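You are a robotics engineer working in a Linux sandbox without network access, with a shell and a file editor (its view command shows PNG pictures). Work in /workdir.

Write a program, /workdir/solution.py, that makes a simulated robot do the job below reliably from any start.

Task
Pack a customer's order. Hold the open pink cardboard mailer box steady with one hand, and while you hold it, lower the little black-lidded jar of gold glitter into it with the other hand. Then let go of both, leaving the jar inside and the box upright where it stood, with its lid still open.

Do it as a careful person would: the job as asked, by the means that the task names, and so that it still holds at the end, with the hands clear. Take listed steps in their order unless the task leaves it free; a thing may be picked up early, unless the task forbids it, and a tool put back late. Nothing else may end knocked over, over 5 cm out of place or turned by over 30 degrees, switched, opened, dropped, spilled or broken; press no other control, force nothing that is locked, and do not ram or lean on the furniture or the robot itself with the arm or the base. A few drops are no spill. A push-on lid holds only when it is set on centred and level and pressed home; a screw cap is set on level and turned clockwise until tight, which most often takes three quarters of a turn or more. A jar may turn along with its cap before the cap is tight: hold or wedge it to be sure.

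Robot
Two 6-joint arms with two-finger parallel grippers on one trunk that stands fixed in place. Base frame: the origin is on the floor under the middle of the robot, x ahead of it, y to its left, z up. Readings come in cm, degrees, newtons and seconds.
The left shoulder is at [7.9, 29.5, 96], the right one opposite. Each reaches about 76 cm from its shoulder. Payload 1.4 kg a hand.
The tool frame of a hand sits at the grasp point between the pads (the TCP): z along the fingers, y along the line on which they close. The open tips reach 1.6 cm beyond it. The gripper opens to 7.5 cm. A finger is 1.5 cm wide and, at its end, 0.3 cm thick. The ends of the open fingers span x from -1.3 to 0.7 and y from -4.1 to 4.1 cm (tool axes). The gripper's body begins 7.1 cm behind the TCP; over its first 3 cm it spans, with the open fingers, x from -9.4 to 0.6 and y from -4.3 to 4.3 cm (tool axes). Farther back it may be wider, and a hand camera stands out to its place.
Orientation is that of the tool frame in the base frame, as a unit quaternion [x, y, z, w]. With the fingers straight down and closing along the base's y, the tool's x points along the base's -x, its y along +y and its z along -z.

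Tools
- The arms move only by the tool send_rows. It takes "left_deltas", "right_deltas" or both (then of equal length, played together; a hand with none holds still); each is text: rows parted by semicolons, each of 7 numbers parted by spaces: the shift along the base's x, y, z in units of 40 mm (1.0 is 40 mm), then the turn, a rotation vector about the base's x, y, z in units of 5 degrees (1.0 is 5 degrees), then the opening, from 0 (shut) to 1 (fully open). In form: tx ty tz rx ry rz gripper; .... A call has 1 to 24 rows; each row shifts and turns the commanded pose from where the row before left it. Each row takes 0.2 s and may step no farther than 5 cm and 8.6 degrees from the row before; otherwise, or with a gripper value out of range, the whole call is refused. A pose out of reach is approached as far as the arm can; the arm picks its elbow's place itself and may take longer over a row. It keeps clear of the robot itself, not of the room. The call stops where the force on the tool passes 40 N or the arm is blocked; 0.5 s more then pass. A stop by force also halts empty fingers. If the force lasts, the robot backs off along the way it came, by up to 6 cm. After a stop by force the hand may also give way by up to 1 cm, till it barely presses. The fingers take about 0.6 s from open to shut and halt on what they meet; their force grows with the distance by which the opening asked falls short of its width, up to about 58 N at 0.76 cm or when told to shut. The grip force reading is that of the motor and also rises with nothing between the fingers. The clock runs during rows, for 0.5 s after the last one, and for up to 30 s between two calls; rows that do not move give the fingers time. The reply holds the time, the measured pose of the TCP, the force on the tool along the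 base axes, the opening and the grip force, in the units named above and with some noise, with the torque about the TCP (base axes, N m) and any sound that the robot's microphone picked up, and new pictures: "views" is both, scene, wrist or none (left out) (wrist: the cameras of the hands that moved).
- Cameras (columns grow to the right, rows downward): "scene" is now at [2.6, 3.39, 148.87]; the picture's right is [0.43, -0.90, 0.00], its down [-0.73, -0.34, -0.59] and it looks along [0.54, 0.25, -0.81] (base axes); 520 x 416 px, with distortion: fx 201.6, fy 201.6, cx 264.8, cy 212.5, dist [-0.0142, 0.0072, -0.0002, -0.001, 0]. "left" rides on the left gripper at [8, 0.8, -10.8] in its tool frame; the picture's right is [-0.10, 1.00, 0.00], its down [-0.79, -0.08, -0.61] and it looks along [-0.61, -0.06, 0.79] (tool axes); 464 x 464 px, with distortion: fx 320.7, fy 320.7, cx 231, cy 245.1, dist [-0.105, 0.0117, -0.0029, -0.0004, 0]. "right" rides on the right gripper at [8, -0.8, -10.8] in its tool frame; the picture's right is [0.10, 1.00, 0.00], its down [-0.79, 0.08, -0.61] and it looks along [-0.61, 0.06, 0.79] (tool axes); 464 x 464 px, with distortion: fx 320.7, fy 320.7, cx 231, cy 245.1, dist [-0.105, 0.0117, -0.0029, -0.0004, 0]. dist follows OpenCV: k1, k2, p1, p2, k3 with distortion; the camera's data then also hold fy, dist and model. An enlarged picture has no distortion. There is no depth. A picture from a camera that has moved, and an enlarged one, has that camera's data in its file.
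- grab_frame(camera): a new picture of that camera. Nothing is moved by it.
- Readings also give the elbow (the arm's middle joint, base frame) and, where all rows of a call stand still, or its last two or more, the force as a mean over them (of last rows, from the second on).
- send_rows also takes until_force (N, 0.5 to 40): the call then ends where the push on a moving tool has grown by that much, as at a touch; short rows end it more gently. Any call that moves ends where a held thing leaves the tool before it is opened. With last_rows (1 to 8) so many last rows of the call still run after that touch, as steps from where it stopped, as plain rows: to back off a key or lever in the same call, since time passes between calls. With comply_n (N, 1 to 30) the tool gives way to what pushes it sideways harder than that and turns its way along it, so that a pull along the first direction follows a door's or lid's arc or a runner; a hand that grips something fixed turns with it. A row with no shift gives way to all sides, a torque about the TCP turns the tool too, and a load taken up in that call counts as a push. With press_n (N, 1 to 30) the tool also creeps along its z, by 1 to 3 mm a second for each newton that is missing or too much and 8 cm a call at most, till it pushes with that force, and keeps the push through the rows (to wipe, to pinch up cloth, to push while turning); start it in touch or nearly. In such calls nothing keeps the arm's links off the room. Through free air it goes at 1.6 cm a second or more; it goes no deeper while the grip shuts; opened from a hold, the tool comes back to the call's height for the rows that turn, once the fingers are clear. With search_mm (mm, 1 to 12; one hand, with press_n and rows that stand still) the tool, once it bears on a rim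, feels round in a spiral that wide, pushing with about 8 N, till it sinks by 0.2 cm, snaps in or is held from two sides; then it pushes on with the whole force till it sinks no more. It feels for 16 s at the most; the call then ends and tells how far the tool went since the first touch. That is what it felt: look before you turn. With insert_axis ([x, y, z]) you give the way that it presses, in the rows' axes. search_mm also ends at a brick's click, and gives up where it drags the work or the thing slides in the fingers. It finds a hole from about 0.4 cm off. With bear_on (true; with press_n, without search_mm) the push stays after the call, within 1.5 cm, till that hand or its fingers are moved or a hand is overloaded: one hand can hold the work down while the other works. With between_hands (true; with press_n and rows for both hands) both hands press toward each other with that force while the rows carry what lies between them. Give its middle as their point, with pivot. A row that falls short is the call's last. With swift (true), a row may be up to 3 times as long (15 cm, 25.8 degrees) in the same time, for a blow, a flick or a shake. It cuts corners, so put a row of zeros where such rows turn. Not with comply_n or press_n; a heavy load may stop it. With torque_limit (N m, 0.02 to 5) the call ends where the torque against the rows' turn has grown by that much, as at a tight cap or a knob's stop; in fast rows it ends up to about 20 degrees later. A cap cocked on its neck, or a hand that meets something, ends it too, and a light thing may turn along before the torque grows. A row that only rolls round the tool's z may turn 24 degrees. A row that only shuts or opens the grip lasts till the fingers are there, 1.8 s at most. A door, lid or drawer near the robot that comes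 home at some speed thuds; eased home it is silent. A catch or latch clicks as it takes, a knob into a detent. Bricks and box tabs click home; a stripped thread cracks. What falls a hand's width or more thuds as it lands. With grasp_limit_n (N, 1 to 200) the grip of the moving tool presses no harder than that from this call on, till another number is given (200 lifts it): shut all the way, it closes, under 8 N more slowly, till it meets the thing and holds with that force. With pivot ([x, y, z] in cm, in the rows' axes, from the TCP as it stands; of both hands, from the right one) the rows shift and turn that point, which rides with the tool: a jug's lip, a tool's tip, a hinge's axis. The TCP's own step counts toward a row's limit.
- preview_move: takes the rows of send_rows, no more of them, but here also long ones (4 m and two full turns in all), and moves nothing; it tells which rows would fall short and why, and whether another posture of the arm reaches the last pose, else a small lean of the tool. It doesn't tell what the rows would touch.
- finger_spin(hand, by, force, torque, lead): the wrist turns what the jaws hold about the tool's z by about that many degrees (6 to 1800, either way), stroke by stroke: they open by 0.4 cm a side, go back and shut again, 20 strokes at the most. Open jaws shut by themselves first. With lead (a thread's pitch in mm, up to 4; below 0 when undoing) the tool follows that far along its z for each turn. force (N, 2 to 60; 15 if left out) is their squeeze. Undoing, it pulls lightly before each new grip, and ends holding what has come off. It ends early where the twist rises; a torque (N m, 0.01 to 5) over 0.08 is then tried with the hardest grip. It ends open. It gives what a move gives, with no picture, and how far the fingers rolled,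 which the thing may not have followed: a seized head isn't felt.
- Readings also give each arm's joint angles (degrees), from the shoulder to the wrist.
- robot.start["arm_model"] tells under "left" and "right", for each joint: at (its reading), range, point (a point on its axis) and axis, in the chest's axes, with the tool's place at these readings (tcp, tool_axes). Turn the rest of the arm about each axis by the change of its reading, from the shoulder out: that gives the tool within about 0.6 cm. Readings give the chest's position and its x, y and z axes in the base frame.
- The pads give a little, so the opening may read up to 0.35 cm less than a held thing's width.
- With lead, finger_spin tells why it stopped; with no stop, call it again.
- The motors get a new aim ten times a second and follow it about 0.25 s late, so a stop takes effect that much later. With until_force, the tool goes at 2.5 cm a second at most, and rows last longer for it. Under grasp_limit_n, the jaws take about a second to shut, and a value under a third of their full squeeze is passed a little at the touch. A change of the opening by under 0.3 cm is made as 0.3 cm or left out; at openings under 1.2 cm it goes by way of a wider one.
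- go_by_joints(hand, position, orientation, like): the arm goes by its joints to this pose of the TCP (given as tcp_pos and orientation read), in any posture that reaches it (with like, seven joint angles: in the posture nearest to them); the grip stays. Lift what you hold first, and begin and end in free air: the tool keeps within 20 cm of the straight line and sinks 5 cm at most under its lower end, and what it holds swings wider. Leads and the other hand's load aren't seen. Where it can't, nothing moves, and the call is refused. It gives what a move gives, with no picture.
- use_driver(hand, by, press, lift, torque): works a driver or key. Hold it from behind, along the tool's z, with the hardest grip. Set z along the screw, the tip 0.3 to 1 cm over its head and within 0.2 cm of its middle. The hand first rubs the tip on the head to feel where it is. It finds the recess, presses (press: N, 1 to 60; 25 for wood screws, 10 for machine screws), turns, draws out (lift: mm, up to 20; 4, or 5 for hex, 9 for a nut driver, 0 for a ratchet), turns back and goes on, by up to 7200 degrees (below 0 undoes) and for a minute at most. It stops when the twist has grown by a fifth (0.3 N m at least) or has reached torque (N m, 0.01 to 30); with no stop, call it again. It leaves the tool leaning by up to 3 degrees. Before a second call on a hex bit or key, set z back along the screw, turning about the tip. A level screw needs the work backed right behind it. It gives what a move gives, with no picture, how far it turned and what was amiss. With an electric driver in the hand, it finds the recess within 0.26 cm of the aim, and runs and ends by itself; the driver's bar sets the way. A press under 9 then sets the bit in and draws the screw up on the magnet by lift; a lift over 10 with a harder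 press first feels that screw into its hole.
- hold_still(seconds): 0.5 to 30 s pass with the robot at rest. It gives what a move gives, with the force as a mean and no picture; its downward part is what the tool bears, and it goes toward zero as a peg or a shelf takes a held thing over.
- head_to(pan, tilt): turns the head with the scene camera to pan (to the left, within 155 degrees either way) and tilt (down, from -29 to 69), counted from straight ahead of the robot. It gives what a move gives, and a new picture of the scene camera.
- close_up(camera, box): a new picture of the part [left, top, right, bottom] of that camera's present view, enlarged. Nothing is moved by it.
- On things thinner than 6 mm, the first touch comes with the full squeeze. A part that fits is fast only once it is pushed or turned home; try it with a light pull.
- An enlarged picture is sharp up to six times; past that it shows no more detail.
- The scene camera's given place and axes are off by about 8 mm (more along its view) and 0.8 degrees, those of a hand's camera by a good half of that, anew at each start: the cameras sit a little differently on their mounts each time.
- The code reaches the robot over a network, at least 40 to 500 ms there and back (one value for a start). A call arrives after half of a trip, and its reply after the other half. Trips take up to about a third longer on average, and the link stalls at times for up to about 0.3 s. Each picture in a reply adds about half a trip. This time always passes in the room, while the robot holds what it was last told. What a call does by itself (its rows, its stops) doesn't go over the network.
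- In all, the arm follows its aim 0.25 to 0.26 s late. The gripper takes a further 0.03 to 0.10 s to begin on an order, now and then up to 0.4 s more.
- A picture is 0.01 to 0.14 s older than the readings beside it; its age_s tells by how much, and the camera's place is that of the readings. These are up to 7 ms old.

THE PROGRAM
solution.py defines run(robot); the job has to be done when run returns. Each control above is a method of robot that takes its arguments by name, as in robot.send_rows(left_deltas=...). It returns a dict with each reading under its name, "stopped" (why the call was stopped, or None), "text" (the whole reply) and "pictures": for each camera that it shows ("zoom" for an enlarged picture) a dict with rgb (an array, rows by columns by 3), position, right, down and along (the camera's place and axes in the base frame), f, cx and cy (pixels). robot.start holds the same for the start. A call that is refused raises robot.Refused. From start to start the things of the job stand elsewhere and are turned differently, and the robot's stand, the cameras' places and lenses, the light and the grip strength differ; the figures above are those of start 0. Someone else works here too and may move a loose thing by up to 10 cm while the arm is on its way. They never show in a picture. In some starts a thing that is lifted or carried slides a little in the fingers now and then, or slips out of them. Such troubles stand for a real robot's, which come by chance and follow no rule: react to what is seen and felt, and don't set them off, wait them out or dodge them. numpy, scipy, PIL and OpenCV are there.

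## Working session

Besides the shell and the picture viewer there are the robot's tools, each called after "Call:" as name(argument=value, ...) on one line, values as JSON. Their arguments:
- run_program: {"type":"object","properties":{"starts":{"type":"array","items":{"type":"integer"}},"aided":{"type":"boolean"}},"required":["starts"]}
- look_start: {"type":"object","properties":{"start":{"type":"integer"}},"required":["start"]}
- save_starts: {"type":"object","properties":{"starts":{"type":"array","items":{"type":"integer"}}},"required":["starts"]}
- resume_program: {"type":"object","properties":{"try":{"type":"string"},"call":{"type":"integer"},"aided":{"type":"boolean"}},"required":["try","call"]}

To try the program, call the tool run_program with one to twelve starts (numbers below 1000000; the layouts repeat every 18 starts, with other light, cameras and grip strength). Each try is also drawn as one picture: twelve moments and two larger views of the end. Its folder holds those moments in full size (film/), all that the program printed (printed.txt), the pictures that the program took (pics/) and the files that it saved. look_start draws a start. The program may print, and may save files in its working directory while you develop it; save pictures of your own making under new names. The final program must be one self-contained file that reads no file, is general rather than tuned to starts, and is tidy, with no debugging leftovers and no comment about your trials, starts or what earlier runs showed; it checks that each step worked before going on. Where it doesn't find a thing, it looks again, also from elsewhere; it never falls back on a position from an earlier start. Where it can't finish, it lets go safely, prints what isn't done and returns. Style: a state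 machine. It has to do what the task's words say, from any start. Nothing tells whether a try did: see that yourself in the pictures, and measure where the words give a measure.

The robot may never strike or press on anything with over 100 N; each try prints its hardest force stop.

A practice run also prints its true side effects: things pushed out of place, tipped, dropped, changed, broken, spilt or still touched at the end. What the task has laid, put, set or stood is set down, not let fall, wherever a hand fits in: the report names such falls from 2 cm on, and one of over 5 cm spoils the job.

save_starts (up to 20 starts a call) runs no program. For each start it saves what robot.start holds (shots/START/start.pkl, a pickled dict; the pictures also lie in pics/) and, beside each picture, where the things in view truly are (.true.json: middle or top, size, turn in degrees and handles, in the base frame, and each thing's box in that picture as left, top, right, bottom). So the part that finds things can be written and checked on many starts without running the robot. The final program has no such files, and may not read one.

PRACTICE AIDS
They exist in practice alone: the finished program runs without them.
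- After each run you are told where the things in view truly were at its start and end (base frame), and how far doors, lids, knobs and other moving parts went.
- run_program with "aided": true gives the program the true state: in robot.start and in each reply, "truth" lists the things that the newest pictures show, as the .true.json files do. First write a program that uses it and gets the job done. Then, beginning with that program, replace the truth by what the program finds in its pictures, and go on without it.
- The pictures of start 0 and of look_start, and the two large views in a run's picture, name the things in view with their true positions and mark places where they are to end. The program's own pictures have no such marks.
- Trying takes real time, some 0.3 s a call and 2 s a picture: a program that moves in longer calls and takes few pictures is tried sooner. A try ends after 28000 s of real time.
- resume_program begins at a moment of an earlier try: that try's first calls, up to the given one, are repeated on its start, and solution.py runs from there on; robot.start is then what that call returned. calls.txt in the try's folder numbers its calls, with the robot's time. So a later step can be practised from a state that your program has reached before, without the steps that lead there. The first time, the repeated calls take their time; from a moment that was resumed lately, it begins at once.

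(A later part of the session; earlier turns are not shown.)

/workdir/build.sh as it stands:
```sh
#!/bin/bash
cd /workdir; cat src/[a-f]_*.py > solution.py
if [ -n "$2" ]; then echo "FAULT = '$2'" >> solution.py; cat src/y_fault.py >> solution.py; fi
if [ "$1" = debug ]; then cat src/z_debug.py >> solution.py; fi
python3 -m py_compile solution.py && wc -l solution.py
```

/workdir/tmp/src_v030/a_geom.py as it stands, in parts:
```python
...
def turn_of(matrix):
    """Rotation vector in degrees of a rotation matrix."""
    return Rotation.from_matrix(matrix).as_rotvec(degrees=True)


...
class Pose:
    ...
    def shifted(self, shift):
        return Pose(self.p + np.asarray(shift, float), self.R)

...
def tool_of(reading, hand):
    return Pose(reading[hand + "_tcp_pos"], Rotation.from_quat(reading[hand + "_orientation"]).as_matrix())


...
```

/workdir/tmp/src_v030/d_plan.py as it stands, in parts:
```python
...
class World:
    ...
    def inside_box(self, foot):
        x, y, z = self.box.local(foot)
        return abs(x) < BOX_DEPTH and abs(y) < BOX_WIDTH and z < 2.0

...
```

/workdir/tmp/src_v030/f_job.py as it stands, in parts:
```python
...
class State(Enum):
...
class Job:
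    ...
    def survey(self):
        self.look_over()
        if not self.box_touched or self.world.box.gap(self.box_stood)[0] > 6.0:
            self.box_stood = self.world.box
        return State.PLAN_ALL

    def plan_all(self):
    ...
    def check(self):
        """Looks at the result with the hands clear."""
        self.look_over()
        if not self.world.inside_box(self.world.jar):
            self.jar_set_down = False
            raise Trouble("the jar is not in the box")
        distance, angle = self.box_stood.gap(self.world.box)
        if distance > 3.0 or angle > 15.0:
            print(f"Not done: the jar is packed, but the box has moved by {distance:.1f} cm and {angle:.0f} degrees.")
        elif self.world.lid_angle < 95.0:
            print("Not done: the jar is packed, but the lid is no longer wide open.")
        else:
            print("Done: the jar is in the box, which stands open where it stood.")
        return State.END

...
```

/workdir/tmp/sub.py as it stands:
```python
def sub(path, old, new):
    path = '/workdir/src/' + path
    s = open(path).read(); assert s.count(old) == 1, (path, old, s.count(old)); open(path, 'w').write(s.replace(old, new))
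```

Call:
run_program(starts=[228,229,230,231,232,233], aided=true)

```text
start 228: the program ran to its end; ended at 458 s after 244 calls; force stops 0; side effects: none; picture: runs/031_start228/film.png
truly, at the start (base frame, cm): mailer box middle [37.4, 3.3, 78.0], turned 6.0 degrees; glitter jar middle [49.0, -8.0, 77.6], turned -90.0 degrees; mailer lid middle [29.4, 2.5, 85.9], turned to 115.0 degrees (shut 0.0, open 115.0); lid middle [49.0, -8.0, 79.1], turned -90.0 degrees; kitchen scale tare button middle [62.4, 10.5, 77.9], slid to -0.0 (shut 0.0, open 0.2); plastic spoon middle [71.3, -21.9, 80.5], turned -137.0 degrees
truly, at the end (base frame, cm): mailer box middle [37.3, 3.4, 78.0], turned 5.0 degrees; glitter jar middle [38.7, -2.3, 78.5], turned -180.0 degrees; mailer lid middle [29.3, 2.8, 85.9], turned to 115.0 degrees (shut 0.0, open 115.0)
truly, parts that move: mailer lid turns from 0 (shut) to 115 (open) degrees: 115 at the start, 114.7 to 115 on the way, 115 at the end; kitchen scale tare button slides from 0 (shut) to 2 (open) mm: -0 at the start, -0 to -0 on the way, -0 at the end; blue pouch zip turns from 0 (shut) to 70 (open) degrees: -0 at the start, -0 to -0 on the way, -0 at the end
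FAULT drop 0.73
CARRY_JAR: dropped
PICK_JAR: the jar is not where it was
PLAN_ALL: there is no room for both hands at the box
SURVEY: the jar is not to be seen
PICK_JAR: the jar is not where it was
Not done: the jar is not packed.

start 229: the program ran to its end; ended at 459 s after 223 calls; force stops 0; side effects: glitter gold was dropped, not set down; picture: runs/031_start229/film.png
truly, at the start (base frame, cm): mailer box middle [45.6, 18.0, 78.0], turned 171.0 degrees; glitter jar middle [49.0, -8.0, 77.6], turned -90.0 degrees; mailer lid middle [53.6, 16.7, 85.9], turned to 115.0 degrees (shut 0.0, open 115.0); lid middle [49.0, -8.0, 79.1], turned -90.0 degrees; kitchen scale tare button middle [62.4, 10.5, 77.9], slid to -0.0 (shut 0.0, open 0.2)
truly, at the end (base frame, cm): mailer box middle [45.6, 17.9, 78.0], turned 171.0 degrees; glitter jar middle [44.5, -5.5, 77.9], turned 125.0 degrees; mailer lid middle [53.6, 16.6, 85.9], turned to 115.0 degrees (shut 0.0, open 115.0)
truly, parts that move: mailer lid turns from 0 (shut) to 115 (open) degrees: 115 at the start, 115 to 115 on the way, 115 at the end; kitchen scale tare button slides from 0 (shut) to 2 (open) mm: -0 at the start, -0 to -0 on the way, -0 at the end; blue pouch zip turns from 0 (shut) to 70 (open) degrees: -0 at the start, -0 to -0 on the way, -0 at the end
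FAULT drop 0.69
CARRY_JAR: dropped
SURVEY: the jar is not to be seen
SURVEY: the jar is not to be seen
SURVEY: the jar is not to be seen
SURVEY: the jar is not to be seen
Not done: the jar is not packed.

start 230: the program ran to its end; ended at 125 s after 85 calls; force stops 0; side effects: none; picture: runs/031_start230/film.png
truly, at the start (base frame, cm): mailer box middle [55.1, 12.1, 78.0], turned -174.0 degrees; glitter jar middle [54.0, -3.0, 77.6], turned -90.0 degrees; lid middle [54.0, -3.0, 79.1], turned -90.0 degrees; mailer lid middle [63.1, 12.9, 85.9], turned to 115.0 degrees (shut 0.0, open 115.0)
truly, at the end (base frame, cm): mailer box middle [55.2, 12.2, 78.0], turned -174.0 degrees; glitter jar middle [56.0, 7.3, 78.5], turned -178.0 degrees
truly, parts that move: mailer lid turns from 0 (shut) to 115 (open) degrees: 115 at the start, 115 to 115 on the way, 115 at the end; blue pouch zip turns from 0 (shut) to 70 (open) degrees: -0 at the start, -0 to -0 on the way, -0 at the end; kitchen scale tare button slides from 0 (shut) to 2 (open) mm: -0 at the start, -0 to -0 on the way, -0 at the end
FAULT drop 0.88
CARRY_JAR: dropped
PLAN_ALL: there is no room for both hands at the box
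PLAN_ALL: there is no room for both hands at the box
PLAN_ALL: there is no room for both hands at the box
PLAN_ALL: there is no room for both hands at the box
Not done: the jar is not packed.

start 231: the program ran to its end; ended at 371 s after 180 calls; force stops 0; side effects: none; picture: runs/031_start231/film.png
truly, at the start (base frame, cm): mailer box middle [47.5, 8.5, 78.0], turned -100.0 degrees; glitter jar middle [49.0, -8.0, 77.6], turned -90.0 degrees; mailer lid middle [48.8, 16.5, 85.9], turned to 115.0 degrees (shut 0.0, open 115.0); lid middle [49.0, -8.0, 79.1], turned -90.0 degrees; kitchen scale tare button middle [62.4, 10.5, 77.9], slid to -0.0 (shut 0.0, open 0.2)
truly, at the end (base frame, cm): mailer box middle [46.9, 9.2, 78.0], turned -96.0 degrees; glitter jar middle [52.2, 8.7, 78.0], turned -101.0 degrees; mailer lid middle [47.8, 17.3, 85.9], turned to 115.0 degrees (shut 0.0, open 115.0)
truly, parts that move: mailer lid turns from 0 (shut) to 115 (open) degrees: 115 at the start, 114.7 to 115 on the way, 115 at the end; kitchen scale tare button slides from 0 (shut) to 2 (open) mm: -0 at the start, -0 to -0 on the way, -0 at the end; blue pouch zip turns from 0 (shut) to 70 (open) degrees: -0 at the start, -0 to -0 on the way, -0 at the end
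FAULT drop 0.93
CARRY_JAR: dropped
PICK_JAR: the jar is not where it was
PICK_JAR: the jar is not where it was
PICK_JAR: the jar is not where it was
PICK_JAR: the jar is not where it was
Not done: the jar is not packed.

start 232: the program ran to its end; ended at 208 s after 104 calls; force stops 0; side effects: none; picture: runs/031_start232/film.png
truly, at the start (base frame, cm): mailer box middle [45.5, -10.7, 78.0], turned -33.0 degrees; glitter jar middle [32.5, -36.8, 77.6], turned -135.0 degrees; lid middle [32.5, -36.8, 79.1], turned -135.0 degrees; mailer lid middle [38.8, -6.3, 85.9], turned to 115.0 degrees (shut 0.0, open 115.0); kitchen scale tare button middle [55.1, -33.2, 77.9], slid to -0.0 (shut 0.0, open 0.2); plastic spoon middle [38.5, -62.3, 80.5], turned 178.0 degrees; mixing tub middle [36.1, -64.3, 79.9], turned -121.0 degrees; kitchen scale middle [65.1, -35.3, 76.9], turned -135.0 degrees
truly, at the end (base frame, cm): mailer box middle [45.3, -10.7, 78.0], turned -35.0 degrees; glitter jar middle [42.9, -13.9, 78.0], turned -117.0 degrees; plastic spoon middle [38.5, -62.3, 80.5], turned 178.0 degrees; mixing tub middle [36.1, -64.3, 79.9], turned -121.0 degrees; blue pouch zip middle [28.9, -72.5, 76.8], turned to -0.0 degrees (shut 0.0, open 70.0); pigment pouch middle [24.7, -72.7, 76.8], turned -87.0 degrees; kitchen scale tare button middle [55.1, -33.2, 77.9], slid to -0.0 (shut 0.0, open 0.2); work towel middle [37.3, -72.7, 76.3], its own corners [[45.2, -37.9, 76.3], [2.8, -80.4, 76.3], [29.6, -107.4, 76.3], [72.0, -64.9, 76.3]], 100% lying open; lid middle [42.9, -13.9, 79.5], turned -117.0 degrees; mailer lid middle [38.7, -6.1, 85.9], turned to 115.0 degrees (shut 0.0, open 115.0)
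truly, parts that move: mailer lid turns from 0 (shut) to 115 (open) degrees: 115 at the start, 115 to 115 on the way, 115 at the end; kitchen scale tare button slides from 0 (shut) to 2 (open) mm: -0 at the start, -0 to -0 on the way, -0 at the end; blue pouch zip turns from 0 (shut) to 70 (open) degrees: -0 at the start, -0 to -0 on the way, -0 at the end
FAULT drop 0.46
CARRY_JAR: dropped
Done: the jar is in the box, which stands open where it stood.

start 233: the program ran to its end; ended at 443 s after 204 calls; force stops 0; side effects: glitter gold was dropped, not set down; picture: runs/031_start233/film.png
truly, at the start (base frame, cm): mailer box middle [48.9, 17.3, 78.0], turned -20.0 degrees; glitter jar middle [54.0, -13.0, 77.6], turned -90.0 degrees; mailer lid middle [41.3, 20.1, 85.9], turned to 115.0 degrees (shut 0.0, open 115.0); lid middle [54.0, -13.0, 79.1], turned -90.0 degrees
truly, at the end (base frame, cm): mailer box middle [48.4, 16.5, 78.0], turned -18.0 degrees; glitter jar middle [50.5, 1.0, 78.1], turned -143.0 degrees; mailer lid middle [40.7, 19.0, 85.9], turned to 115.0 degrees (shut 0.0, open 115.0)
truly, parts that move: mailer lid turns from 0 (shut) to 115 (open) degrees: 115 at the start, 114.6 to 115 on the way, 115 at the end; kitchen scale tare button slides from 0 (shut) to 2 (open) mm: -0 at the start, -0 to -0 on the way, -0 at the end; blue pouch zip turns from 0 (shut) to 70 (open) degrees: -0 at the start, -0 to -0 on the way, -0 at the end
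FAULT drop 0.8
CARRY_JAR: dropped
PICK_JAR: the jar is not where it was
PICK_JAR: the jar is not where it was
SURVEY: the jar is not to be seen
PICK_JAR: the jar is not where it was
Not done: the jar is not packed.
```

```bash
cd /workdir && ./build.sh debug && cat tmp/scan.py
```

```text
1448 solution.py
import sys,glob,re,numpy as np
for pre in sys.argv[1:]:
  for f in sorted(glob.glob(f'runs/{pre}*/trace.txt')):
    L=open(f).read().split('\n'); rows=[]
    for l in L:
        m=re.match(r'([A-Z_]+) (\d+)s truth box (\[.*?\]|None) (\S+)/(\S+) jar (\[.*?\]|None)',l)
        if m: rows.append((m[1],eval(m[3]),m[4],eval(m[6])))
    j=[np.array(r[3]) for r in rows if r[3] and r[0] in('SURVEY','PLAN_ALL','HOLD_BOX','SIGHT_BOX','PLAN_PACKING','PICK_JAR','LIFT_JAR')]
    b=[np.array(r[1]) for r in rows if r[1]]
    dr=[l.split('truth')[0].replace('drift','').strip() for l in L if l.startswith('  drift')]
    tr=[l.strip() for l in L if 'TROUBLE' in l]
    print(f.split('/')[1], 'jar moved %.1f'%(max(np.linalg.norm(x-j[0]) for x in j) if j else -1), 'box %.1f'%(max(np.linalg.norm(x-b[0]) for x in b) if b else -1), dr, tr)
```

Call:
run_program(starts=[30011,41234,52817,63390,74501,85662,96773,107884,218995,330106,441217,552328])

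```text
start 30011: the program ran to its end; ended at 110 s after 57 calls; force stops 0; side effects: none; picture: runs/032_start30011/film.png
truly, at the start (base frame, cm): mailer box middle [43.2, 10.8, 78.0], turned 171.0 degrees; glitter jar middle [54.0, -3.0, 77.6], turned -90.0 degrees; mailer lid middle [51.2, 9.6, 85.9], turned to 115.0 degrees (shut 0.0, open 115.0); lid middle [54.0, -3.0, 79.1], turned -90.0 degrees
truly, at the end (base frame, cm): mailer box middle [43.3, 10.8, 78.0], turned 172.0 degrees; glitter jar middle [42.8, 7.7, 78.0], turned -93.0 degrees; lid middle [42.8, 7.7, 79.5], turned -93.0 degrees
truly, parts that move: mailer lid turns from 0 (shut) to 115 (open) degrees: 115 at the start, 115 to 115 on the way, 115 at the end; kitchen scale tare button slides from 0 (shut) to 2 (open) mm: -0 at the start, -0 to -0 on the way, -0 at the end; blue pouch zip turns from 0 (shut) to 70 (open) degrees: -0 at the start, -0 to -0 on the way, -0 at the end
Done: the jar is in the box, which stands open where it stood.

start 41234: the program ran to its end; ended at 105 s after 57 calls; force stops 0; side effects: none; picture: runs/032_start41234/film.png
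truly, at the start (base frame, cm): mailer box middle [55.1, 12.1, 78.0], turned -174.0 degrees; glitter jar middle [54.0, -3.0, 77.6], turned -90.0 degrees; lid middle [54.0, -3.0, 79.1], turned -90.0 degrees; mailer lid middle [63.1, 12.9, 85.9], turned to 115.0 degrees (shut 0.0, open 115.0)
truly, at the end (base frame, cm): mailer box middle [55.1, 12.2, 78.0], turned -174.0 degrees; glitter jar middle [55.9, 9.0, 78.0], turned -93.0 degrees
truly, parts that move: mailer lid turns from 0 (shut) to 115 (open) degrees: 115 at the start, 114.9 to 115 on the way, 115 at the end; blue pouch zip turns from 0 (shut) to 70 (open) degrees: -0 at the start, -0 to -0 on the way, -0 at the end; kitchen scale tare button slides from 0 (shut) to 2 (open) mm: -0 at the start, -0 to -0 on the way, -0 at the end
Done: the jar is in the box, which stands open where it stood.

start 52817: the program ran to its end; ended at 109 s after 57 calls; force stops 0; side effects: none; picture: runs/032_start52817/film.png
truly, at the start (base frame, cm): mailer box middle [43.2, 10.8, 78.0], turned 171.0 degrees; glitter jar middle [54.0, -3.0, 77.6], turned -90.0 degrees; mailer lid middle [51.2, 9.6, 85.9], turned to 115.0 degrees (shut 0.0, open 115.0); lid middle [54.0, -3.0, 79.1], turned -90.0 degrees; kitchen scale tare button middle [67.4, 15.5, 77.9], slid to -0.0 (shut 0.0, open 0.2)
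truly, at the end (base frame, cm): mailer box middle [43.4, 11.1, 78.0], turned 172.0 degrees; glitter jar middle [42.9, 7.7, 78.0], turned -100.0 degrees; lid middle [42.9, 7.7, 79.5], turned -100.0 degrees; mailer lid middle [51.4, 10.0, 85.9], turned to 115.0 degrees (shut 0.0, open 115.0)
truly, parts that move: mailer lid turns from 0 (shut) to 115 (open) degrees: 115 at the start, 114.9 to 115 on the way, 115 at the end; kitchen scale tare button slides from 0 (shut) to 2 (open) mm: -0 at the start, -0 to -0 on the way, -0 at the end; blue pouch zip turns from 0 (shut) to 70 (open) degrees: -0 at the start, -0 to -0 on the way, -0 at the end
Done: the jar is in the box, which stands open where it stood.

start 63390: the program ran to its end; ended at 106 s after 56 calls; force stops 0; side effects: none; picture: runs/032_start63390/film.png
truly, at the start (base frame, cm): mailer box middle [37.4, 3.3, 78.0], turned 6.0 degrees; glitter jar middle [49.0, -8.0, 77.6], turned -90.0 degrees; mailer lid middle [29.4, 2.5, 85.9], turned to 115.0 degrees (shut 0.0, open 115.0); lid middle [49.0, -8.0, 79.1], turned -90.0 degrees; kitchen scale tare button middle [62.4, 10.5, 77.9], slid to -0.0 (shut 0.0, open 0.2)
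truly, at the end (base frame, cm): mailer box middle [37.5, 3.4, 78.0], turned 7.0 degrees; glitter jar middle [37.9, 0.0, 78.0], turned -90.0 degrees; mailer lid middle [29.5, 2.4, 85.9], turned to 115.0 degrees (shut 0.0, open 115.0)
truly, parts that move: mailer lid turns from 0 (shut) to 115 (open) degrees: 115 at the start, 115 to 115 on the way, 115 at the end; kitchen scale tare button slides from 0 (shut) to 2 (open) mm: -0 at the start, -0 to -0 on the way, -0 at the end; blue pouch zip turns from 0 (shut) to 70 (open) degrees: -0 at the start, -0 to -0 on the way, -0 at the end
Done: the jar is in the box, which stands open where it stood.

start 74501: the program ran to its end; ended at 119 s after 54 calls; force stops 0; side effects: none; picture: runs/032_start74501/film.png
truly, at the start (base frame, cm): mailer box middle [48.9, 17.3, 78.0], turned -20.0 degrees; glitter jar middle [54.0, -13.0, 77.6], turned -90.0 degrees; mailer lid middle [41.3, 20.1, 85.9], turned to 115.0 degrees (shut 0.0, open 115.0); lid middle [54.0, -13.0, 79.1], turned -90.0 degrees; kitchen scale tare button middle [67.4, 5.5, 77.9], slid to -0.0 (shut 0.0, open 0.2)
truly, at the end (base frame, cm): mailer box middle [48.8, 17.2, 78.0], turned -21.0 degrees; glitter jar middle [47.5, 14.5, 78.0], turned -95.0 degrees; mailer lid middle [41.2, 20.1, 85.9], turned to 115.0 degrees (shut 0.0, open 115.0); lid middle [47.5, 14.5, 79.5], turned -95.0 degrees
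truly, parts that move: mailer lid turns from 0 (shut) to 115 (open) degrees: 115 at the start, 115 to 115 on the way, 115 at the end; kitchen scale tare button slides from 0 (shut) to 2 (open) mm: -0 at the start, -0 to -0 on the way, -0 at the end; blue pouch zip turns from 0 (shut) to 70 (open) degrees: -0 at the start, -0 to -0 on the way, -0 at the end
Done: the jar is in the box, which stands open where it stood.

start 85662: the program ran to its end; ended at 107 s after 58 calls; force stops 0; side effects: none; picture: runs/032_start85662/film.png
truly, at the start (base frame, cm): mailer box middle [38.0, 14.9, 78.0], turned -172.0 degrees; glitter jar middle [49.0, -8.0, 77.6], turned -90.0 degrees; mailer lid middle [46.0, 16.0, 85.9], turned to 115.0 degrees (shut 0.0, open 115.0); lid middle [49.0, -8.0, 79.1], turned -90.0 degrees
truly, at the end (base frame, cm): mailer box middle [38.0, 15.0, 78.0], turned -172.0 degrees; glitter jar middle [38.3, 12.0, 78.0], turned -89.0 degrees; mailer lid middle [46.0, 16.1, 85.9], turned to 115.0 degrees (shut 0.0, open 115.0); lid middle [38.3, 12.0, 79.5], turned -89.0 degrees
truly, parts that move: mailer lid turns from 0 (shut) to 115 (open) degrees: 115 at the start, 115 to 115 on the way, 115 at the end; kitchen scale tare button slides from 0 (shut) to 2 (open) mm: -0 at the start, -0 to -0 on the way, -0 at the end; blue pouch zip turns from 0 (shut) to 70 (open) degrees: -0 at the start, -0 to -0 on the way, -0 at the end
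Done: the jar is in the box, which stands open where it stood.

start 96773: the program ran to its end; ended at 106 s after 58 calls; force stops 0; side effects: none; picture: runs/032_start96773/film.png
truly, at the start (base frame, cm): mailer box middle [43.2, 10.8, 78.0], turned 171.0 degrees; glitter jar middle [54.0, -3.0, 77.6], turned -90.0 degrees; mailer lid middle [51.2, 9.6, 85.9], turned to 115.0 degrees (shut 0.0, open 115.0); lid middle [54.0, -3.0, 79.1], turned -90.0 degrees
truly, at the end (base frame, cm): mailer box middle [43.2, 11.0, 78.0], turned 171.0 degrees; glitter jar middle [42.8, 7.7, 78.0], turned -102.0 degrees; lid middle [42.8, 7.7, 79.5], turned -102.0 degrees; mailer lid middle [51.1, 9.6, 85.9], turned to 115.0 degrees (shut 0.0, open 115.0)
truly, parts that move: mailer lid turns from 0 (shut) to 115 (open) degrees: 115 at the start, 115 to 115 on the way, 115 at the end; kitchen scale tare button slides from 0 (shut) to 2 (open) mm: -0 at the start, -0 to -0 on the way, -0 at the end; blue pouch zip turns from 0 (shut) to 70 (open) degrees: -0 at the start, -0 to -0 on the way, -0 at the end
Done: the jar is in the box, which stands open where it stood.

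start 107884: the program ran to its end; ended at 134 s after 61 calls; force stops 0; side effects: none; picture: runs/032_start107884/film.png
truly, at the start (base frame, cm): mailer box middle [46.4, 9.8, 78.0], turned -68.0 degrees; glitter jar middle [54.0, -8.0, 77.6], turned -90.0 degrees; mailer lid middle [43.4, 17.3, 85.9], turned to 115.0 degrees (shut 0.0, open 115.0); lid middle [54.0, -8.0, 79.1], turned -90.0 degrees
truly, at the end (base frame, cm): mailer box middle [46.7, 10.2, 78.0], turned -70.0 degrees; glitter jar middle [43.6, 9.4, 78.0], turned -90.0 degrees; mailer lid middle [43.9, 17.8, 85.9], turned to 115.0 degrees (shut 0.0, open 115.0)
truly, parts that move: mailer lid turns from 0 (shut) to 115 (open) degrees: 115 at the start, 114.8 to 115 on the way, 115 at the end; kitchen scale tare button slides from 0 (shut) to 2 (open) mm: -0 at the start, -0 to -0 on the way, -0 at the end; blue pouch zip turns from 0 (shut) to 70 (open) degrees: -0 at the start, -0 to -0 on the way, -0 at the end
Done: the jar is in the box, which stands open where it stood.

start 218995: the program ran to its end; ended at 134 s after 61 calls; force stops 0; side effects: none; picture: runs/032_start218995/film.png
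truly, at the start (base frame, cm): mailer box middle [56.5, 11.5, 78.0], turned -10.0 degrees; glitter jar middle [59.0, -8.0, 77.6], turned -90.0 degrees; mailer lid middle [48.5, 12.9, 85.9], turned to 115.0 degrees (shut 0.0, open 115.0); lid middle [59.0, -8.0, 79.1], turned -90.0 degrees
truly, at the end (base frame, cm): mailer box middle [55.9, 12.0, 78.0], turned -15.0 degrees; glitter jar middle [54.9, 8.9, 78.0], turned -90.0 degrees; mailer lid middle [48.1, 14.1, 85.9], turned to 114.7 degrees (shut 0.0, open 115.0)
truly, parts that move: mailer lid turns from 0 (shut) to 115 (open) degrees: 115 at the start, 114.7 to 115 on the way, 114.7 at the end; kitchen scale tare button slides from 0 (shut) to 2 (open) mm: -0 at the start, -0 to -0 on the way, -0 at the end; blue pouch zip turns from 0 (shut) to 70 (open) degrees: -0 at the start, -0 to -0 on the way, -0 at the end
Done: the jar is in the box, which stands open where it stood.

start 330106: the program ran to its end; ended at 121 s after 67 calls; force stops 0; side effects: none; picture: runs/032_start330106/film.png
truly, at the start (base frame, cm): mailer box middle [44.6, 13.9, 78.0], turned 21.0 degrees; glitter jar middle [54.0, -8.0, 77.6], turned -90.0 degrees; mailer lid middle [37.0, 11.0, 85.9], turned to 115.0 degrees (shut 0.0, open 115.0); lid middle [54.0, -8.0, 79.1], turned -90.0 degrees; kitchen scale tare button middle [67.4, 10.5, 77.9], slid to -0.0 (shut 0.0, open 0.2)
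truly, at the end (base frame, cm): mailer box middle [44.6, 13.8, 78.0], turned 21.0 degrees; glitter jar middle [45.9, 11.0, 78.0], turned -71.0 degrees; mailer lid middle [37.1, 10.9, 85.9], turned to 115.0 degrees (shut 0.0, open 115.0); lid middle [45.9, 11.0, 79.5], turned -71.0 degrees
truly, parts that move: mailer lid turns from 0 (shut) to 115 (open) degrees: 115 at the start, 115 to 115 on the way, 115 at the end; kitchen scale tare button slides from 0 (shut) to 2 (open) mm: -0 at the start, -0 to -0 on the way, -0 at the end; blue pouch zip turns from 0 (shut) to 70 (open) degrees: -0 at the start, -0 to -0 on the way, -0 at the end
Done: the jar is in the box, which stands open where it stood.

start 441217: the program ran to its end; ended at 113 s after 62 calls; force stops 0; side effects: none; picture: runs/032_start441217/film.png
truly, at the start (base frame, cm): mailer box middle [45.9, 10.2, 78.0], turned 145.0 degrees; glitter jar middle [54.0, -8.0, 77.6], turned -90.0 degrees; mailer lid middle [52.5, 5.6, 85.9], turned to 115.0 degrees (shut 0.0, open 115.0); lid middle [54.0, -8.0, 79.1], turned -90.0 degrees
truly, at the end (base frame, cm): mailer box middle [45.9, 10.1, 78.0], turned 145.0 degrees; glitter jar middle [44.0, 7.7, 78.0], turned -131.0 degrees; lid middle [44.0, 7.7, 79.5], turned -131.0 degrees
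truly, parts that move: mailer lid turns from 0 (shut) to 115 (open) degrees: 115 at the start, 115 to 115 on the way, 115 at the end; kitchen scale tare button slides from 0 (shut) to 2 (open) mm: -0 at the start, -0 to -0 on the way, -0 at the end; blue pouch zip turns from 0 (shut) to 70 (open) degrees: -0 at the start, -0 to -0 on the way, -0 at the end
Done: the jar is in the box, which stands open where it stood.

start 552328: the program ran to its end; ended at 121 s after 59 calls; force stops 0; side effects: none; picture: runs/032_start552328/film.png
truly, at the start (base frame, cm): mailer box middle [45.5, -10.7, 78.0], turned -33.0 degrees; glitter jar middle [32.5, -36.8, 77.6], turned -135.0 degrees; lid middle [32.5, -36.8, 79.1], turned -135.0 degrees; mailer lid middle [38.8, -6.3, 85.9], turned to 115.0 degrees (shut 0.0, open 115.0); kitchen scale tare button middle [55.1, -33.2, 77.9], slid to -0.0 (shut 0.0, open 0.2); plastic spoon middle [38.5, -62.3, 80.5], turned 178.0 degrees; mixing tub middle [36.1, -64.4, 79.9], turned -121.0 degrees; kitchen scale middle [65.1, -35.4, 76.9], turned -135.0 degrees
truly, at the end (base frame, cm): mailer box middle [45.4, -10.5, 78.0], turned -35.0 degrees; glitter jar middle [43.7, -12.7, 78.0], turned -135.0 degrees; plastic spoon middle [38.5, -62.3, 80.5], turned 178.0 degrees; mixing tub middle [36.1, -64.4, 79.9], turned -121.0 degrees; blue pouch zip middle [28.9, -72.5, 76.8], turned to -0.0 degrees (shut 0.0, open 70.0); pigment pouch middle [24.7, -72.7, 76.8], turned -87.0 degrees; kitchen scale tare button middle [55.1, -33.2, 77.9], slid to -0.0 (shut 0.0, open 0.2); work towel middle [37.3, -72.7, 76.3], its own corners [[45.2, -38.0, 76.3], [2.8, -80.4, 76.3], [29.6, -107.4, 76.3], [72.0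, -64.9, 76.3]], 100% lying open; lid middle [43.7, -12.7, 79.5], turned -135.0 degrees; mailer lid middle [38.8, -5.9, 85.9], turned to 115.0 degrees (shut 0.0, open 115.0)
truly, parts that move: mailer lid turns from 0 (shut) to 115 (open) degrees: 115 at the start, 115 to 115 on the way, 115 at the end; kitchen scale tare button slides from 0 (shut) to 2 (open) mm: -0 at the start, -0 to -0 on the way, -0 at the end; blue pouch zip turns from 0 (shut) to 70 (open) degrees: -0 at the start, -0 to -0 on the way, -0 at the end
Done: the jar is in the box, which stands open where it stood.
```

```bash
cd /workdir && python3 - <<'EOF'
exec(open('/workdir/tmp/sub.py').read())
sub('f_job.py', '''            self.box_stood = self.world.box
        return State.PLAN_ALL
''', '''            self.box_stood = self.world.box
        return State.CHECK if self.world.inside_box(self.world.jar) else State.PLAN_ALL
''')
sub('f_job.py', '''        if distance > 3.0 or angle > 15.0:
''', '''        if not self.jar_set_down:
            print("Not done as asked: the jar is in the box, but it slipped out of the fingers and was not set down.")
        elif distance > 3.0 or angle > 15.0:
''')
EOF
./build.sh debug jar; python3 tmp/scan.py 032 | cut -c1-150
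```

```text
1480 solution.py
032_start107884 jar moved -1.0 box -1.0 ['[0. 0.]', '[0. 0.]'] []
032_start218995 jar moved -1.0 box -1.0 ['[0. 0.]', '[0. 0.]'] []
032_start30011 jar moved -1.0 box -1.0 ['[0. 0.]', '[0. 0.]'] []
032_start330106 jar moved -1.0 box -1.0 ['[0. 0.]', '[0. 0.]'] []
032_start41234 jar moved -1.0 box -1.0 ['[0. 0.]', '[0. 0.]'] []
032_start441217 jar moved -1.0 box -1.0 ['[0.19 0.19]', '[0.19 0.19]'] []
032_start52817 jar moved -1.0 box -1.0 ['[0. 0.]', '[0.05 0.  ]'] []
032_start552328 jar moved -1.0 box -1.0 ['[0. 0.]', '[0. 0.]'] []
032_start63390 jar moved -1.0 box -1.0 ['[0. 0.]', '[0. 0.]'] []
032_start74501 jar moved -1.0 box -1.0 ['[0. 0.]', '[0. 0.]'] []
032_start85662 jar moved -1.0 box -1.0 ['[0. 0.]', '[0. 0.]'] []
032_start96773 jar moved -1.0 box -1.0 ['[0. 0.]', '[0. 0.]'] []
```

Call:
run_program(starts=[236,237,240,242,245,249], aided=true)

```text
start 236: the program ran to its end; ended at 113 s after 58 calls; force stops 0; side effects: none; picture: runs/033_start236/film.png
truly, at the start (base frame, cm): mailer box middle [42.2, 13.4, 78.0], turned -113.0 degrees; glitter jar middle [49.0, -8.0, 77.6], turned -90.0 degrees; mailer lid middle [45.3, 20.8, 85.9], turned to 115.0 degrees (shut 0.0, open 115.0); lid middle [49.0, -8.0, 79.1], turned -90.0 degrees; kitchen scale tare button middle [62.4, 10.5, 77.9], slid to -0.0 (shut 0.0, open 0.2)
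truly, at the end (base frame, cm): mailer box middle [42.0, 13.6, 78.0], turned -111.0 degrees; glitter jar middle [44.8, 14.3, 78.0], turned -90.0 degrees; mailer lid middle [44.9, 21.1, 85.9], turned to 115.0 degrees (shut 0.0, open 115.0); lid middle [44.8, 14.3, 79.5], turned -90.0 degrees
truly, parts that move: mailer lid turns from 0 (shut) to 115 (open) degrees: 115 at the start, 115 to 115 on the way, 115 at the end; kitchen scale tare button slides from 0 (shut) to 2 (open) mm: -0 at the start, -0 to -0 on the way, -0 at the end; blue pouch zip turns from 0 (shut) to 70 (open) degrees: -0 at the start, -0 to -0 on the way, -0 at the end
FAULT jar [-7.2 -2.4  0. ]
Done: the jar is in the box, which stands open where it stood.

start 237: the program ran to its end; ended at 106 s after 62 calls; force stops 0; side effects: none; picture: runs/033_start237/film.png
truly, at the start (base frame, cm): mailer box middle [50.6, 14.1, 78.0], turned -56.0 degrees; glitter jar middle [59.0, -13.0, 77.6], turned -90.0 degrees; mailer lid middle [46.0, 20.8, 85.9], turned to 115.0 degrees (shut 0.0, open 115.0); lid middle [59.0, -13.0, 79.1], turned -90.0 degrees
truly, at the end (base frame, cm): mailer box middle [50.7, 14.3, 78.0], turned -56.0 degrees; glitter jar middle [48.5, 12.9, 78.0], turned -92.0 degrees; mailer lid middle [46.2, 21.0, 85.9], turned to 115.0 degrees (shut 0.0, open 115.0); lid middle [48.5, 12.9, 79.5], turned -92.0 degrees
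truly, parts that move: mailer lid turns from 0 (shut) to 115 (open) degrees: 115 at the start, 114.4 to 115 on the way, 115 at the end; kitchen scale tare button slides from 0 (shut) to 2 (open) mm: -0 at the start, -0 to -0 on the way, -0 at the end; blue pouch zip turns from 0 (shut) to 70 (open) degrees: -0 at the start, -0 to -0 on the way, -0 at the end
FAULT jar [-4.9  2.9  0. ]
Done: the jar is in the box, which stands open where it stood.

start 240: the program ran to its end; ended at 102 s after 60 calls; force stops 0; side effects: none; picture: runs/033_start240/film.png
truly, at the start (base frame, cm): mailer box middle [53.5, 20.2, 78.0], turned 156.0 degrees; glitter jar middle [54.0, -8.0, 77.6], turned -90.0 degrees; lid middle [54.0, -8.0, 79.1], turned -90.0 degrees; mailer lid middle [60.9, 16.9, 85.9], turned to 115.0 degrees (shut 0.0, open 115.0)
truly, at the end (base frame, cm): mailer box middle [53.5, 20.0, 78.0], turned 156.0 degrees; glitter jar middle [52.6, 17.5, 78.0], turned -89.0 degrees; lid middle [52.6, 17.5, 79.5], turned -89.0 degrees
truly, parts that move: mailer lid turns from 0 (shut) to 115 (open) degrees: 115 at the start, 115 to 115 on the way, 115 at the end; kitchen scale tare button slides from 0 (shut) to 2 (open) mm: -0 at the start, -0 to -0 on the way, -0 at the end; blue pouch zip turns from 0 (shut) to 70 (open) degrees: -0 at the start, -0 to -0 on the way, -0 at the end
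FAULT jar [0.4 9.9 0. ]
Done: the jar is in the box, which stands open where it stood.

start 242: the program ran to its end; ended at 116 s after 61 calls; force stops 0; side effects: none; picture: runs/033_start242/film.png
truly, at the start (base frame, cm): mailer box middle [46.1, 9.7, 78.0], turned 26.0 degrees; glitter jar middle [54.0, -8.0, 77.6], turned -90.0 degrees; mailer lid middle [38.8, 6.2, 85.9], turned to 115.0 degrees (shut 0.0, open 115.0); lid middle [54.0, -8.0, 79.1], turned -90.0 degrees; kitchen scale tare button middle [67.4, 10.5, 77.9], slid to -0.0 (shut 0.0, open 0.2)
truly, at the end (base frame, cm): mailer box middle [46.2, 9.7, 78.0], turned 26.0 degrees; glitter jar middle [48.1, 7.0, 78.0], turned -70.0 degrees; mailer lid middle [39.0, 6.1, 85.9], turned to 115.0 degrees (shut 0.0, open 115.0)
truly, parts that move: mailer lid turns from 0 (shut) to 115 (open) degrees: 115 at the start, 115 to 115 on the way, 115 at the end; kitchen scale tare button slides from 0 (shut) to 2 (open) mm: -0 at the start, -0 to -0 on the way, -0 at the end; blue pouch zip turns from 0 (shut) to 70 (open) degrees: -0 at the start, -0 to -0 on the way, -0 at the end
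FAULT jar [ 1.6 -4.1  0. ]
Done: the jar is in the box, which stands open where it stood.

start 245: the program ran to its end; ended at 245 s after 130 calls; force stops 0; side effects: none; picture: runs/033_start245/film.png
truly, at the start (base frame, cm): mailer box middle [48.1, 16.4, 78.0], turned -140.0 degrees; glitter jar middle [54.0, -3.0, 77.6], turned -90.0 degrees; mailer lid middle [54.3, 21.6, 85.9], turned to 115.0 degrees (shut 0.0, open 115.0); lid middle [54.0, -3.0, 79.1], turned -90.0 degrees
truly, at the end (base frame, cm): mailer box middle [48.3, 16.1, 78.0], turned -141.0 degrees; glitter jar middle [51.3, 15.7, 78.0], turned -83.0 degrees; mailer lid middle [54.6, 21.2, 85.9], turned to 115.0 degrees (shut 0.0, open 115.0); lid middle [51.3, 15.7, 79.5], turned -83.0 degrees
truly, parts that move: mailer lid turns from 0 (shut) to 115 (open) degrees: 115 at the start, 114.8 to 115 on the way, 115 at the end; kitchen scale tare button slides from 0 (shut) to 2 (open) mm: -0 at the start, -0 to -0 on the way, -0 at the end; blue pouch zip turns from 0 (shut) to 70 (open) degrees: -0 at the start, -0 to -0 on the way, -0 at the end
FAULT jar [ 2.2 -8.3  0. ]
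LOWER_JAR: the jar did not come to stand
Done: the jar is in the box, which stands open where it stood.

start 249: the program ran to its end; ended at 135 s after 61 calls; force stops 0; side effects: none; picture: runs/033_start249/film.png
truly, at the start (base frame, cm): mailer box middle [47.5, 8.5, 78.0], turned -100.0 degrees; glitter jar middle [49.0, -8.0, 77.6], turned -90.0 degrees; mailer lid middle [48.9, 16.5, 85.9], turned to 115.0 degrees (shut 0.0, open 115.0); lid middle [49.0, -8.0, 79.1], turned -90.0 degrees; kitchen scale tare button middle [62.4, 10.5, 77.9], slid to -0.0 (shut 0.0, open 0.2); kitchen scale middle [71.0, 16.0, 76.9], turned -90.0 degrees
truly, at the end (base frame, cm): mailer box middle [47.6, 8.5, 78.0], turned -100.0 degrees; glitter jar middle [51.3, 10.8, 78.0], turned -121.0 degrees; mailer lid middle [49.0, 16.4, 85.9], turned to 115.0 degrees (shut 0.0, open 115.0)
truly, parts that move: mailer lid turns from 0 (shut) to 115 (open) degrees: 115 at the start, 115 to 115 on the way, 115 at the end; kitchen scale tare button slides from 0 (shut) to 2 (open) mm: -0 at the start, -0 to -0 on the way, -0 at the end; blue pouch zip turns from 0 (shut) to 70 (open) degrees: -0 at the start, -0 to -0 on the way, -0 at the end
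FAULT jar [-7.3 -1.   0. ]
Done: the jar is in the box, which stands open where it stood.
```

```bash
cd /workdir && grep -E "^  plan" runs/033_start245/trace.txt | cut -c1-220; awk '/^LIFT_JAR/{f=1} f{print} /^SURVEY/&&f{exit}' runs/033_start245/trace.txt | cut -c1-210
```

```text
  plan 0.78 left hold [-0.   -7.86  3.5 ] [40.43 45.    0.  ] pick [ 56.08 -12.35  78.96  50.    40.     0.  ] place [-1.    3.3   3.05] [50. 40.  0.]
  plan 0.75 left hold [-0.09 -7.8   3.58] [40.39 44.9  -0.41] pick [ 56.08 -12.35  78.96  50.    40.     0.  ] place [-2.    3.3   3.05] [50. 40.  0.]
  plan 0.74 left hold [-0.09 -7.8   3.59] [40.39 44.9  -0.41] pick [53.87 -4.51 78.96 50.   35.    0.  ] place [-0.    3.3   3.05] [50. 35.  0.]
  plan 0.89 left hold [ 4.83 -7.47  3.5 ] [-94.65  40.    -0.  ] pick [54.86 -2.69 78.99 80.   45.    0.  ] place [-1.    2.6   3.05] [80. 45.  0.]
  plan 0.67 left hold [ 4.78 -7.59  3.45] [-89.92  40.58   0.22] pick [54.86 -2.69 78.99 80.   45.    0.  ] place [-1.    2.6   3.05] [80. 45.  0.]
LIFT_JAR 68s truth box [48.1, 16.4, 78.1] -140.0/0 jar [54.0, -3.0, 77.6]/0
  #36 70.4s r n=6 d=[0.  0.  5.6] r=[0. 0. 0.]  -> [52.7  -3.06 82.53] w=4.03 g=20 F=[-0. -0. -2.] 
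  drift [0. 0.] truth box [48.1, 16.4, 78.1] -140.0/0 jar [53.3, -3.3, 81.5]/2
CARRY_JAR 70s truth box [48.1, 16.4, 78.1] -140.0/0 jar [53.3, -3.3, 81.5]/2
  route gap 0.7 to [50.14 13.03 84.18 50.   35.    0.  ]
  #38 75.5s r n=15 d=[-2.91 17.35  1.62] r=[ 0.6 -1.5 -0.1]  -> [50.16 14.43 85.73] w=4.03 g=18 F=[-7. -6. -1.] 
  drift [0.07 0.04] truth box [48.1, 16.4, 78.1] -140.0/0 jar [51.1, 14.2, 84.4]/2
LOWER_JAR 76s truth box [48.1, 16.4, 78.1] -140.0/0 jar [51.1, 14.2, 84.4]/2
  fit l True ov 1.00 ed 13 db 0.60 d [-0.06 -0.04 -0.08] [ 0.1  0.1 -0. ] bias [ 0.13 -0.75  0.43] [-1.6 -1.7 -1.7] cam [-0.31  0.57  0.41] 0.84 at [ 0.06 -7.89  3.56]
  fit r True ov 0.95 ed 32 db 0.23 d [ 0.11 -0.25 -0.47] [-0.8  0.1  0.1] bias [ 0.35 -1.26  0.03] [ 0.9  2.  -4.6] cam [0.04 0.07 0.13] 0.84 at [-0.18  3.7   9.  ]
  #42 78.2s r n=4 d=[-0.48  0.11 -0.69] r=[ 0.   1.1 -0.7]  -> [49.78 14.61 85.21] w=4.03 g=18 F=[ 1. -0.  1.] 
  #43 79.1s r n=6 d=[-0.1  -0.07 -2.92] r=[-0.   0.3  0.2]  -> [49.83 14.65 85.21] w=4.03 g=18 F=[1. 1. 2.] 
     ! right hand out of reach, approached as far as the arm can: row 1 (row 1: the arm would meet the other arm; short by 0.5 cm and 0.0 degrees)
  fit r True ov 0.95 ed 34 db 0.15 d [ 0.04 -0.05 -0.02] [0.  0.2 0.1] bias [ 0.46 -1.51 -0.44] [ 1.2  2.6 -4.9] cam [0.04 0.07 0.13] 0.84 at [-0.06  3.38  8.46]
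  #45 80.3s r n=9 d=[-0.18 -0.06 -5.18] r=[-0.1  0.1  0.1]  -> [49.82 14.65 85.19] w=4.03 g=18 F=[1. 0. 3.] 
     ! right hand out of reach, approached as far as the arm can: row 1 (row 1: the arm would meet the other arm; short by 0.8 cm and 0.0 degrees)
  #46 81.2s r n=3 d=[ 0.   0.  -0.6] r=[0. 0. 0.]  -> [49.82 14.65 85.18] w=4.03 g=18 F=[0. 1. 1.] 
     ! right hand out of reach, approached as far as the arm can: row 1 (row 1: the arm would meet the other arm; short by 0.3 cm and 0.0 degrees)
  drift [0.07 0.04] truth box [48.1, 16.4, 78.1] -140.0/0 jar [50.7, 14.3, 83.8]/2
  TROUBLE the jar did not come to stand
RECOVER 81s truth box [48.1, 16.4, 78.1] -140.0/0 jar [50.7, 14.3, 83.8]/2
  #49 84.2s r n=3 d=[ 0.   0.  -0.5] r=[0. 0. 0.]  -> [49.78 14.66 85.17] w=4.03 g=18 F=[ 0. -0.  1.] 
     ! right hand out of reach, approached as far as the arm can: row 1 (row 1: the arm would meet the other arm; short by 0.5 cm and 0.0 degrees)
  route gap 1.5 to [53.71 -4.01 84.22 50.14 35.26 -0.15]
  #50 90.1s r n=24 d=[  3.43 -17.11  -0.49] r=[-0.  -0.2  0.2]  -> [52.86 -2.94 82.54] w=3.99 g=17 F=[ 0. -0. -3.] 
  #51 92.0s r n=6 d=[ 0.35  0.49 -2.86] r=[ 1.  -1.8  0.9]  -> [53.7  -2.12 81.57] w=3.99 g=18 F=[-2.  0.  1.] 
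  #52 93.3s r n=3 d=[ 0.   0.  -0.6] r=[0. 0. 0.]  -> [53.67 -2.11 81.02] w=3.99 g=17 F=[-0.  0.  1.] 
  #53 94.6s r n=3 d=[ 0.   0.  -0.6] r=[0. 0. 0.]  -> [53.74 -2.06 80.49] w=3.99 g=18 F=[ 1. -0.  1.] 
  #54 96.0s r n=3 d=[ 0.   0.  -0.6] r=[0. 0. 0.]  -> [53.72 -2.11 79.76] w=3.99 g=18 F=[-0.  0.  2.] 
  #55 97.2s r n=3 d=[ 0.   0.  -0.6] r=[0. 0. 0.]  -> [53.79 -2.05 79.32] w=3.99 g=18 F=[ 0. -0.  2.] 
  #56 98.5s r n=3 d=[ 0.   0.  -0.6] r=[0. 0. 0.]  -> [53.75 -2.06 78.71] w=3.99 g=17 F=[ 0. -1.  3.] 
  #57 99.8s r n=3 d=[ 0.   0.  -0.6] r=[0. 0. 0.]  -> [53.92 -1.96 78.7 ] w=3.99 g=17 F=[-1. -0.  2.] 
  #58 101.2s r n=3 d=[ 0.   0.  -0.6] r=[0. 0. 0.]  -> [54.04 -1.88 78.62] w=3.99 g=17 F=[-3. -2.  6.] 
  #59 102.3s r n=1 d=[0. 0. 0.] r=[0. 0. 0.]  -> [54.05 -1.99 78.16] w=5.31 g=0 F=[-3. -1.  4.] 
  #60 106.0s r n=15 d=[0.  0.  3.7] r=[0. 0. 0.]  -> [53.23 -2.37 79.41] w=5.31 g=0 F=[ 1.  2. -2.] 
  #61 108.0s r n=6 d=[0.81 0.49 2.91] r=[ 1.1 -2.3 -0.2]  -> [53.99 -1.83 82.32] w=5.31 g=0 F=[ 0. -2. -3.] 
  #62 111.3s r n=1 d=[0. 0. 0.] r=[0. 0. 0.]  -> [54.01 -1.81 82.37] w=0.00 g=6 F=[-0. -0. -2.] 
  #63 113.0s r n=5 d=[0.   0.   2.35] r=[0. 0. 0.]  -> [54.01 -1.86 84.54] w=5.31 g=0 F=[ 1. -0. -3.] 
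  route gap 2.8 to [53.3  -4.74 88.28 50.47 37.72 -1.33]
  #64 114.6s r n=4 d=[-1.21 -1.33  4.2 ] r=[0. 0. 0.]  -> [53.29 -2.62 89.72] w=5.31 g=0 F=[ 4.  3. -1.] 
  #65 116.1s l n=1 d=[0. 0. 0.] r=[0. 0. 0.]  -> [42.93 22.06 79.55] w=5.31 g=0 F=[ 1. -2. -2.] 
  #66 118.4s l n=8 d=[0.   0.   4.27] r=[0. 0. 0.]  -> [42.72 22.14 83.53] w=5.31 g=0 F=[ 0.  1. -1.] 
  route gap 3.3 to [41.43 19.97 86.11 40.17 44.8  -0.66]
  #67 119.8s l n=3 d=[-1.42 -1.42  2.15] r=[-0.1 -0.2 -0. ]  -> [41.35 20.92 85.76] w=5.31 g=0 F=[ 0.  1. -3.] 
SURVEY 120s truth box [48.3, 16.0, 78.0] -140.0/0 jar [54.9, -1.6, 77.6]/0
```

```bash
cd /workdir && for f in runs/0{20,21,22,23,27,30,31,32,33}_*/trace.txt; do awk -v f=$f '/^[A-Z_]+ [0-9]+s/{s=$1} /out of reach/{sub(/.*\(row/,"row"); print substr(f,6,16), s, substr($0,1,130)}' $f; done | head -50
```

```text
022_start136/tra RELEASE_JAR row 5: the arm can't take that pose from this posture; short by 0.8 cm and 0.0 degrees)
022_start137/tra LOWER_JAR row 2: the arm would meet the other arm; short by 0.3 cm and 0.0 degrees)
033_start245/tra LOWER_JAR row 1: the arm would meet the other arm; short by 0.5 cm and 0.0 degrees)
033_start245/tra LOWER_JAR row 1: the arm would meet the other arm; short by 0.8 cm and 0.0 degrees)
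033_start245/tra LOWER_JAR row 1: the arm would meet the other arm; short by 0.3 cm and 0.0 degrees)
033_start245/tra RECOVER row 1: the arm would meet the other arm; short by 0.5 cm and 0.0 degrees)
```

```bash
cd /workdir && grep -B3 -m1 "^PLAN_PACKING" runs/033_start245/trace.txt | cut -c1-200; grep -E "^  plan|sight_box|SIGHT" runs/030_start227/trace.txt runs/022_start137/trace.txt | cut -c1-220; cat > tmp/exp/e3.py <<'EOF'

def run(robot):
    import pickle
    L = pickle.load(open("/workdir/runs/033_start245/log.pkl", "rb"))
    e = [e for e in L if e["n"] == 44][0]; G = tool_of(e["r"], "right"); P = tool_of(robot.start, "right")
    print(P.p, G.p)
    def rows(poses):
        out = []
        for a, b in zip(poses, poses[1:]): out.append(" ".join("%.4f" % v for v in [*(b.p - a.p) / 4, *turn_of(b.R @ a.R.T) / 5, 0.6]))
        return "; ".join(out)
    for dz in ([2], [2, 0, -2, -4, -5.5], [-5.5]):
        r = robot.preview_move(right_deltas=rows([P] + [G.shifted([0, 0, z]) for z in dz]))
        print({k: v for k, v in r.items() if k != "pictures"})
    r = robot.preview_move(right_deltas=rows([P] + [G.shifted([1, -2.5, z]) for z in (0, -5.5)]))
    print({k: v for k, v in r.items() if k != "pictures"})
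    print(robot.start["clock"], robot.hold_still(seconds=0.5)["clock"])
EOF
cat src/a_geom.py tmp/exp/e3.py > solution.py
```

```text
  route gap 1.1 to [47.08  5.67 93.34 65.   48.    0.  ]
  #21 46.8s r n=5 d=[ 3.71  4.63 -0.97] r=[12.4 -6.9 -6.2]  -> [46.65  7.26 94.04] w=7.49 g=0 F=[-0. -0.  2.] 
  fit r True ov 0.97 ed 143 db 0.22 d [-0.25  0.06 -0.2 ] [-0.3 -0.3 -0.6] bias [ 0.6  -1.32 -0.07] [ 0.2  1.8 -4.7] cam [0.04 0.07 0.13] 0.84 at [ 6.97  6.68 17.44]
PLAN_PACKING 47s truth box [48.1, 16.4, 78.0] -140.0/0 jar [54.0, -3.0, 77.6]/0
runs/030_start227/trace.txt:  plan 0.78 left hold [ 5.33 -4.8   3.5 ] [-50.36  55.    -0.  ] pick [54.89 -2.37 78.43 60.   40.    0.  ] place [-0.    2.6   3.05] [60. 40.  0.]
runs/030_start227/trace.txt:SIGHT_BOX 39s truth box [48.1, 16.4, 78.0] -140.0/0 jar [54.0, -3.0, 77.6]/0
runs/030_start227/trace.txt:  plan 0.46 left hold [ 5.38 -4.08  3.68] [-50.5   55.3    0.06] pick [54.89 -2.37 78.43 60.   40.    0.  ] place [-1.    2.6   3.05] [60. 40.  0.]
runs/022_start137/trace.txt:  plan 1.46 left hold [-0.9  -7.86  3.5 ] [39.84 45.  ] pick [54.13 -3.17 79.42 40.   50.  ] place [2.   3.3  2.65] [40. 50.]
runs/022_start137/trace.txt:  plan 0.84 left hold [ 1.8  -7.86  3.5 ] [39.5 50. ] pick [54.28 -3.29 79.44 70.   45.  ] place [-1.    2.6   2.65] [70. 45.]
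runs/022_start137/trace.txt:SIGHT_BOX 42s truth box [48.1, 16.4, 78.0] -140.0/0 jar [54.0, -3.0, 77.6]/0
runs/022_start137/trace.txt:  plan 0.80 left hold [ 1.69 -7.91  3.36] [39.49 49.55] pick [54.22 -3.26 79.44 60.   40.  ] place [-1.    2.6   2.65] [60. 40.]
```

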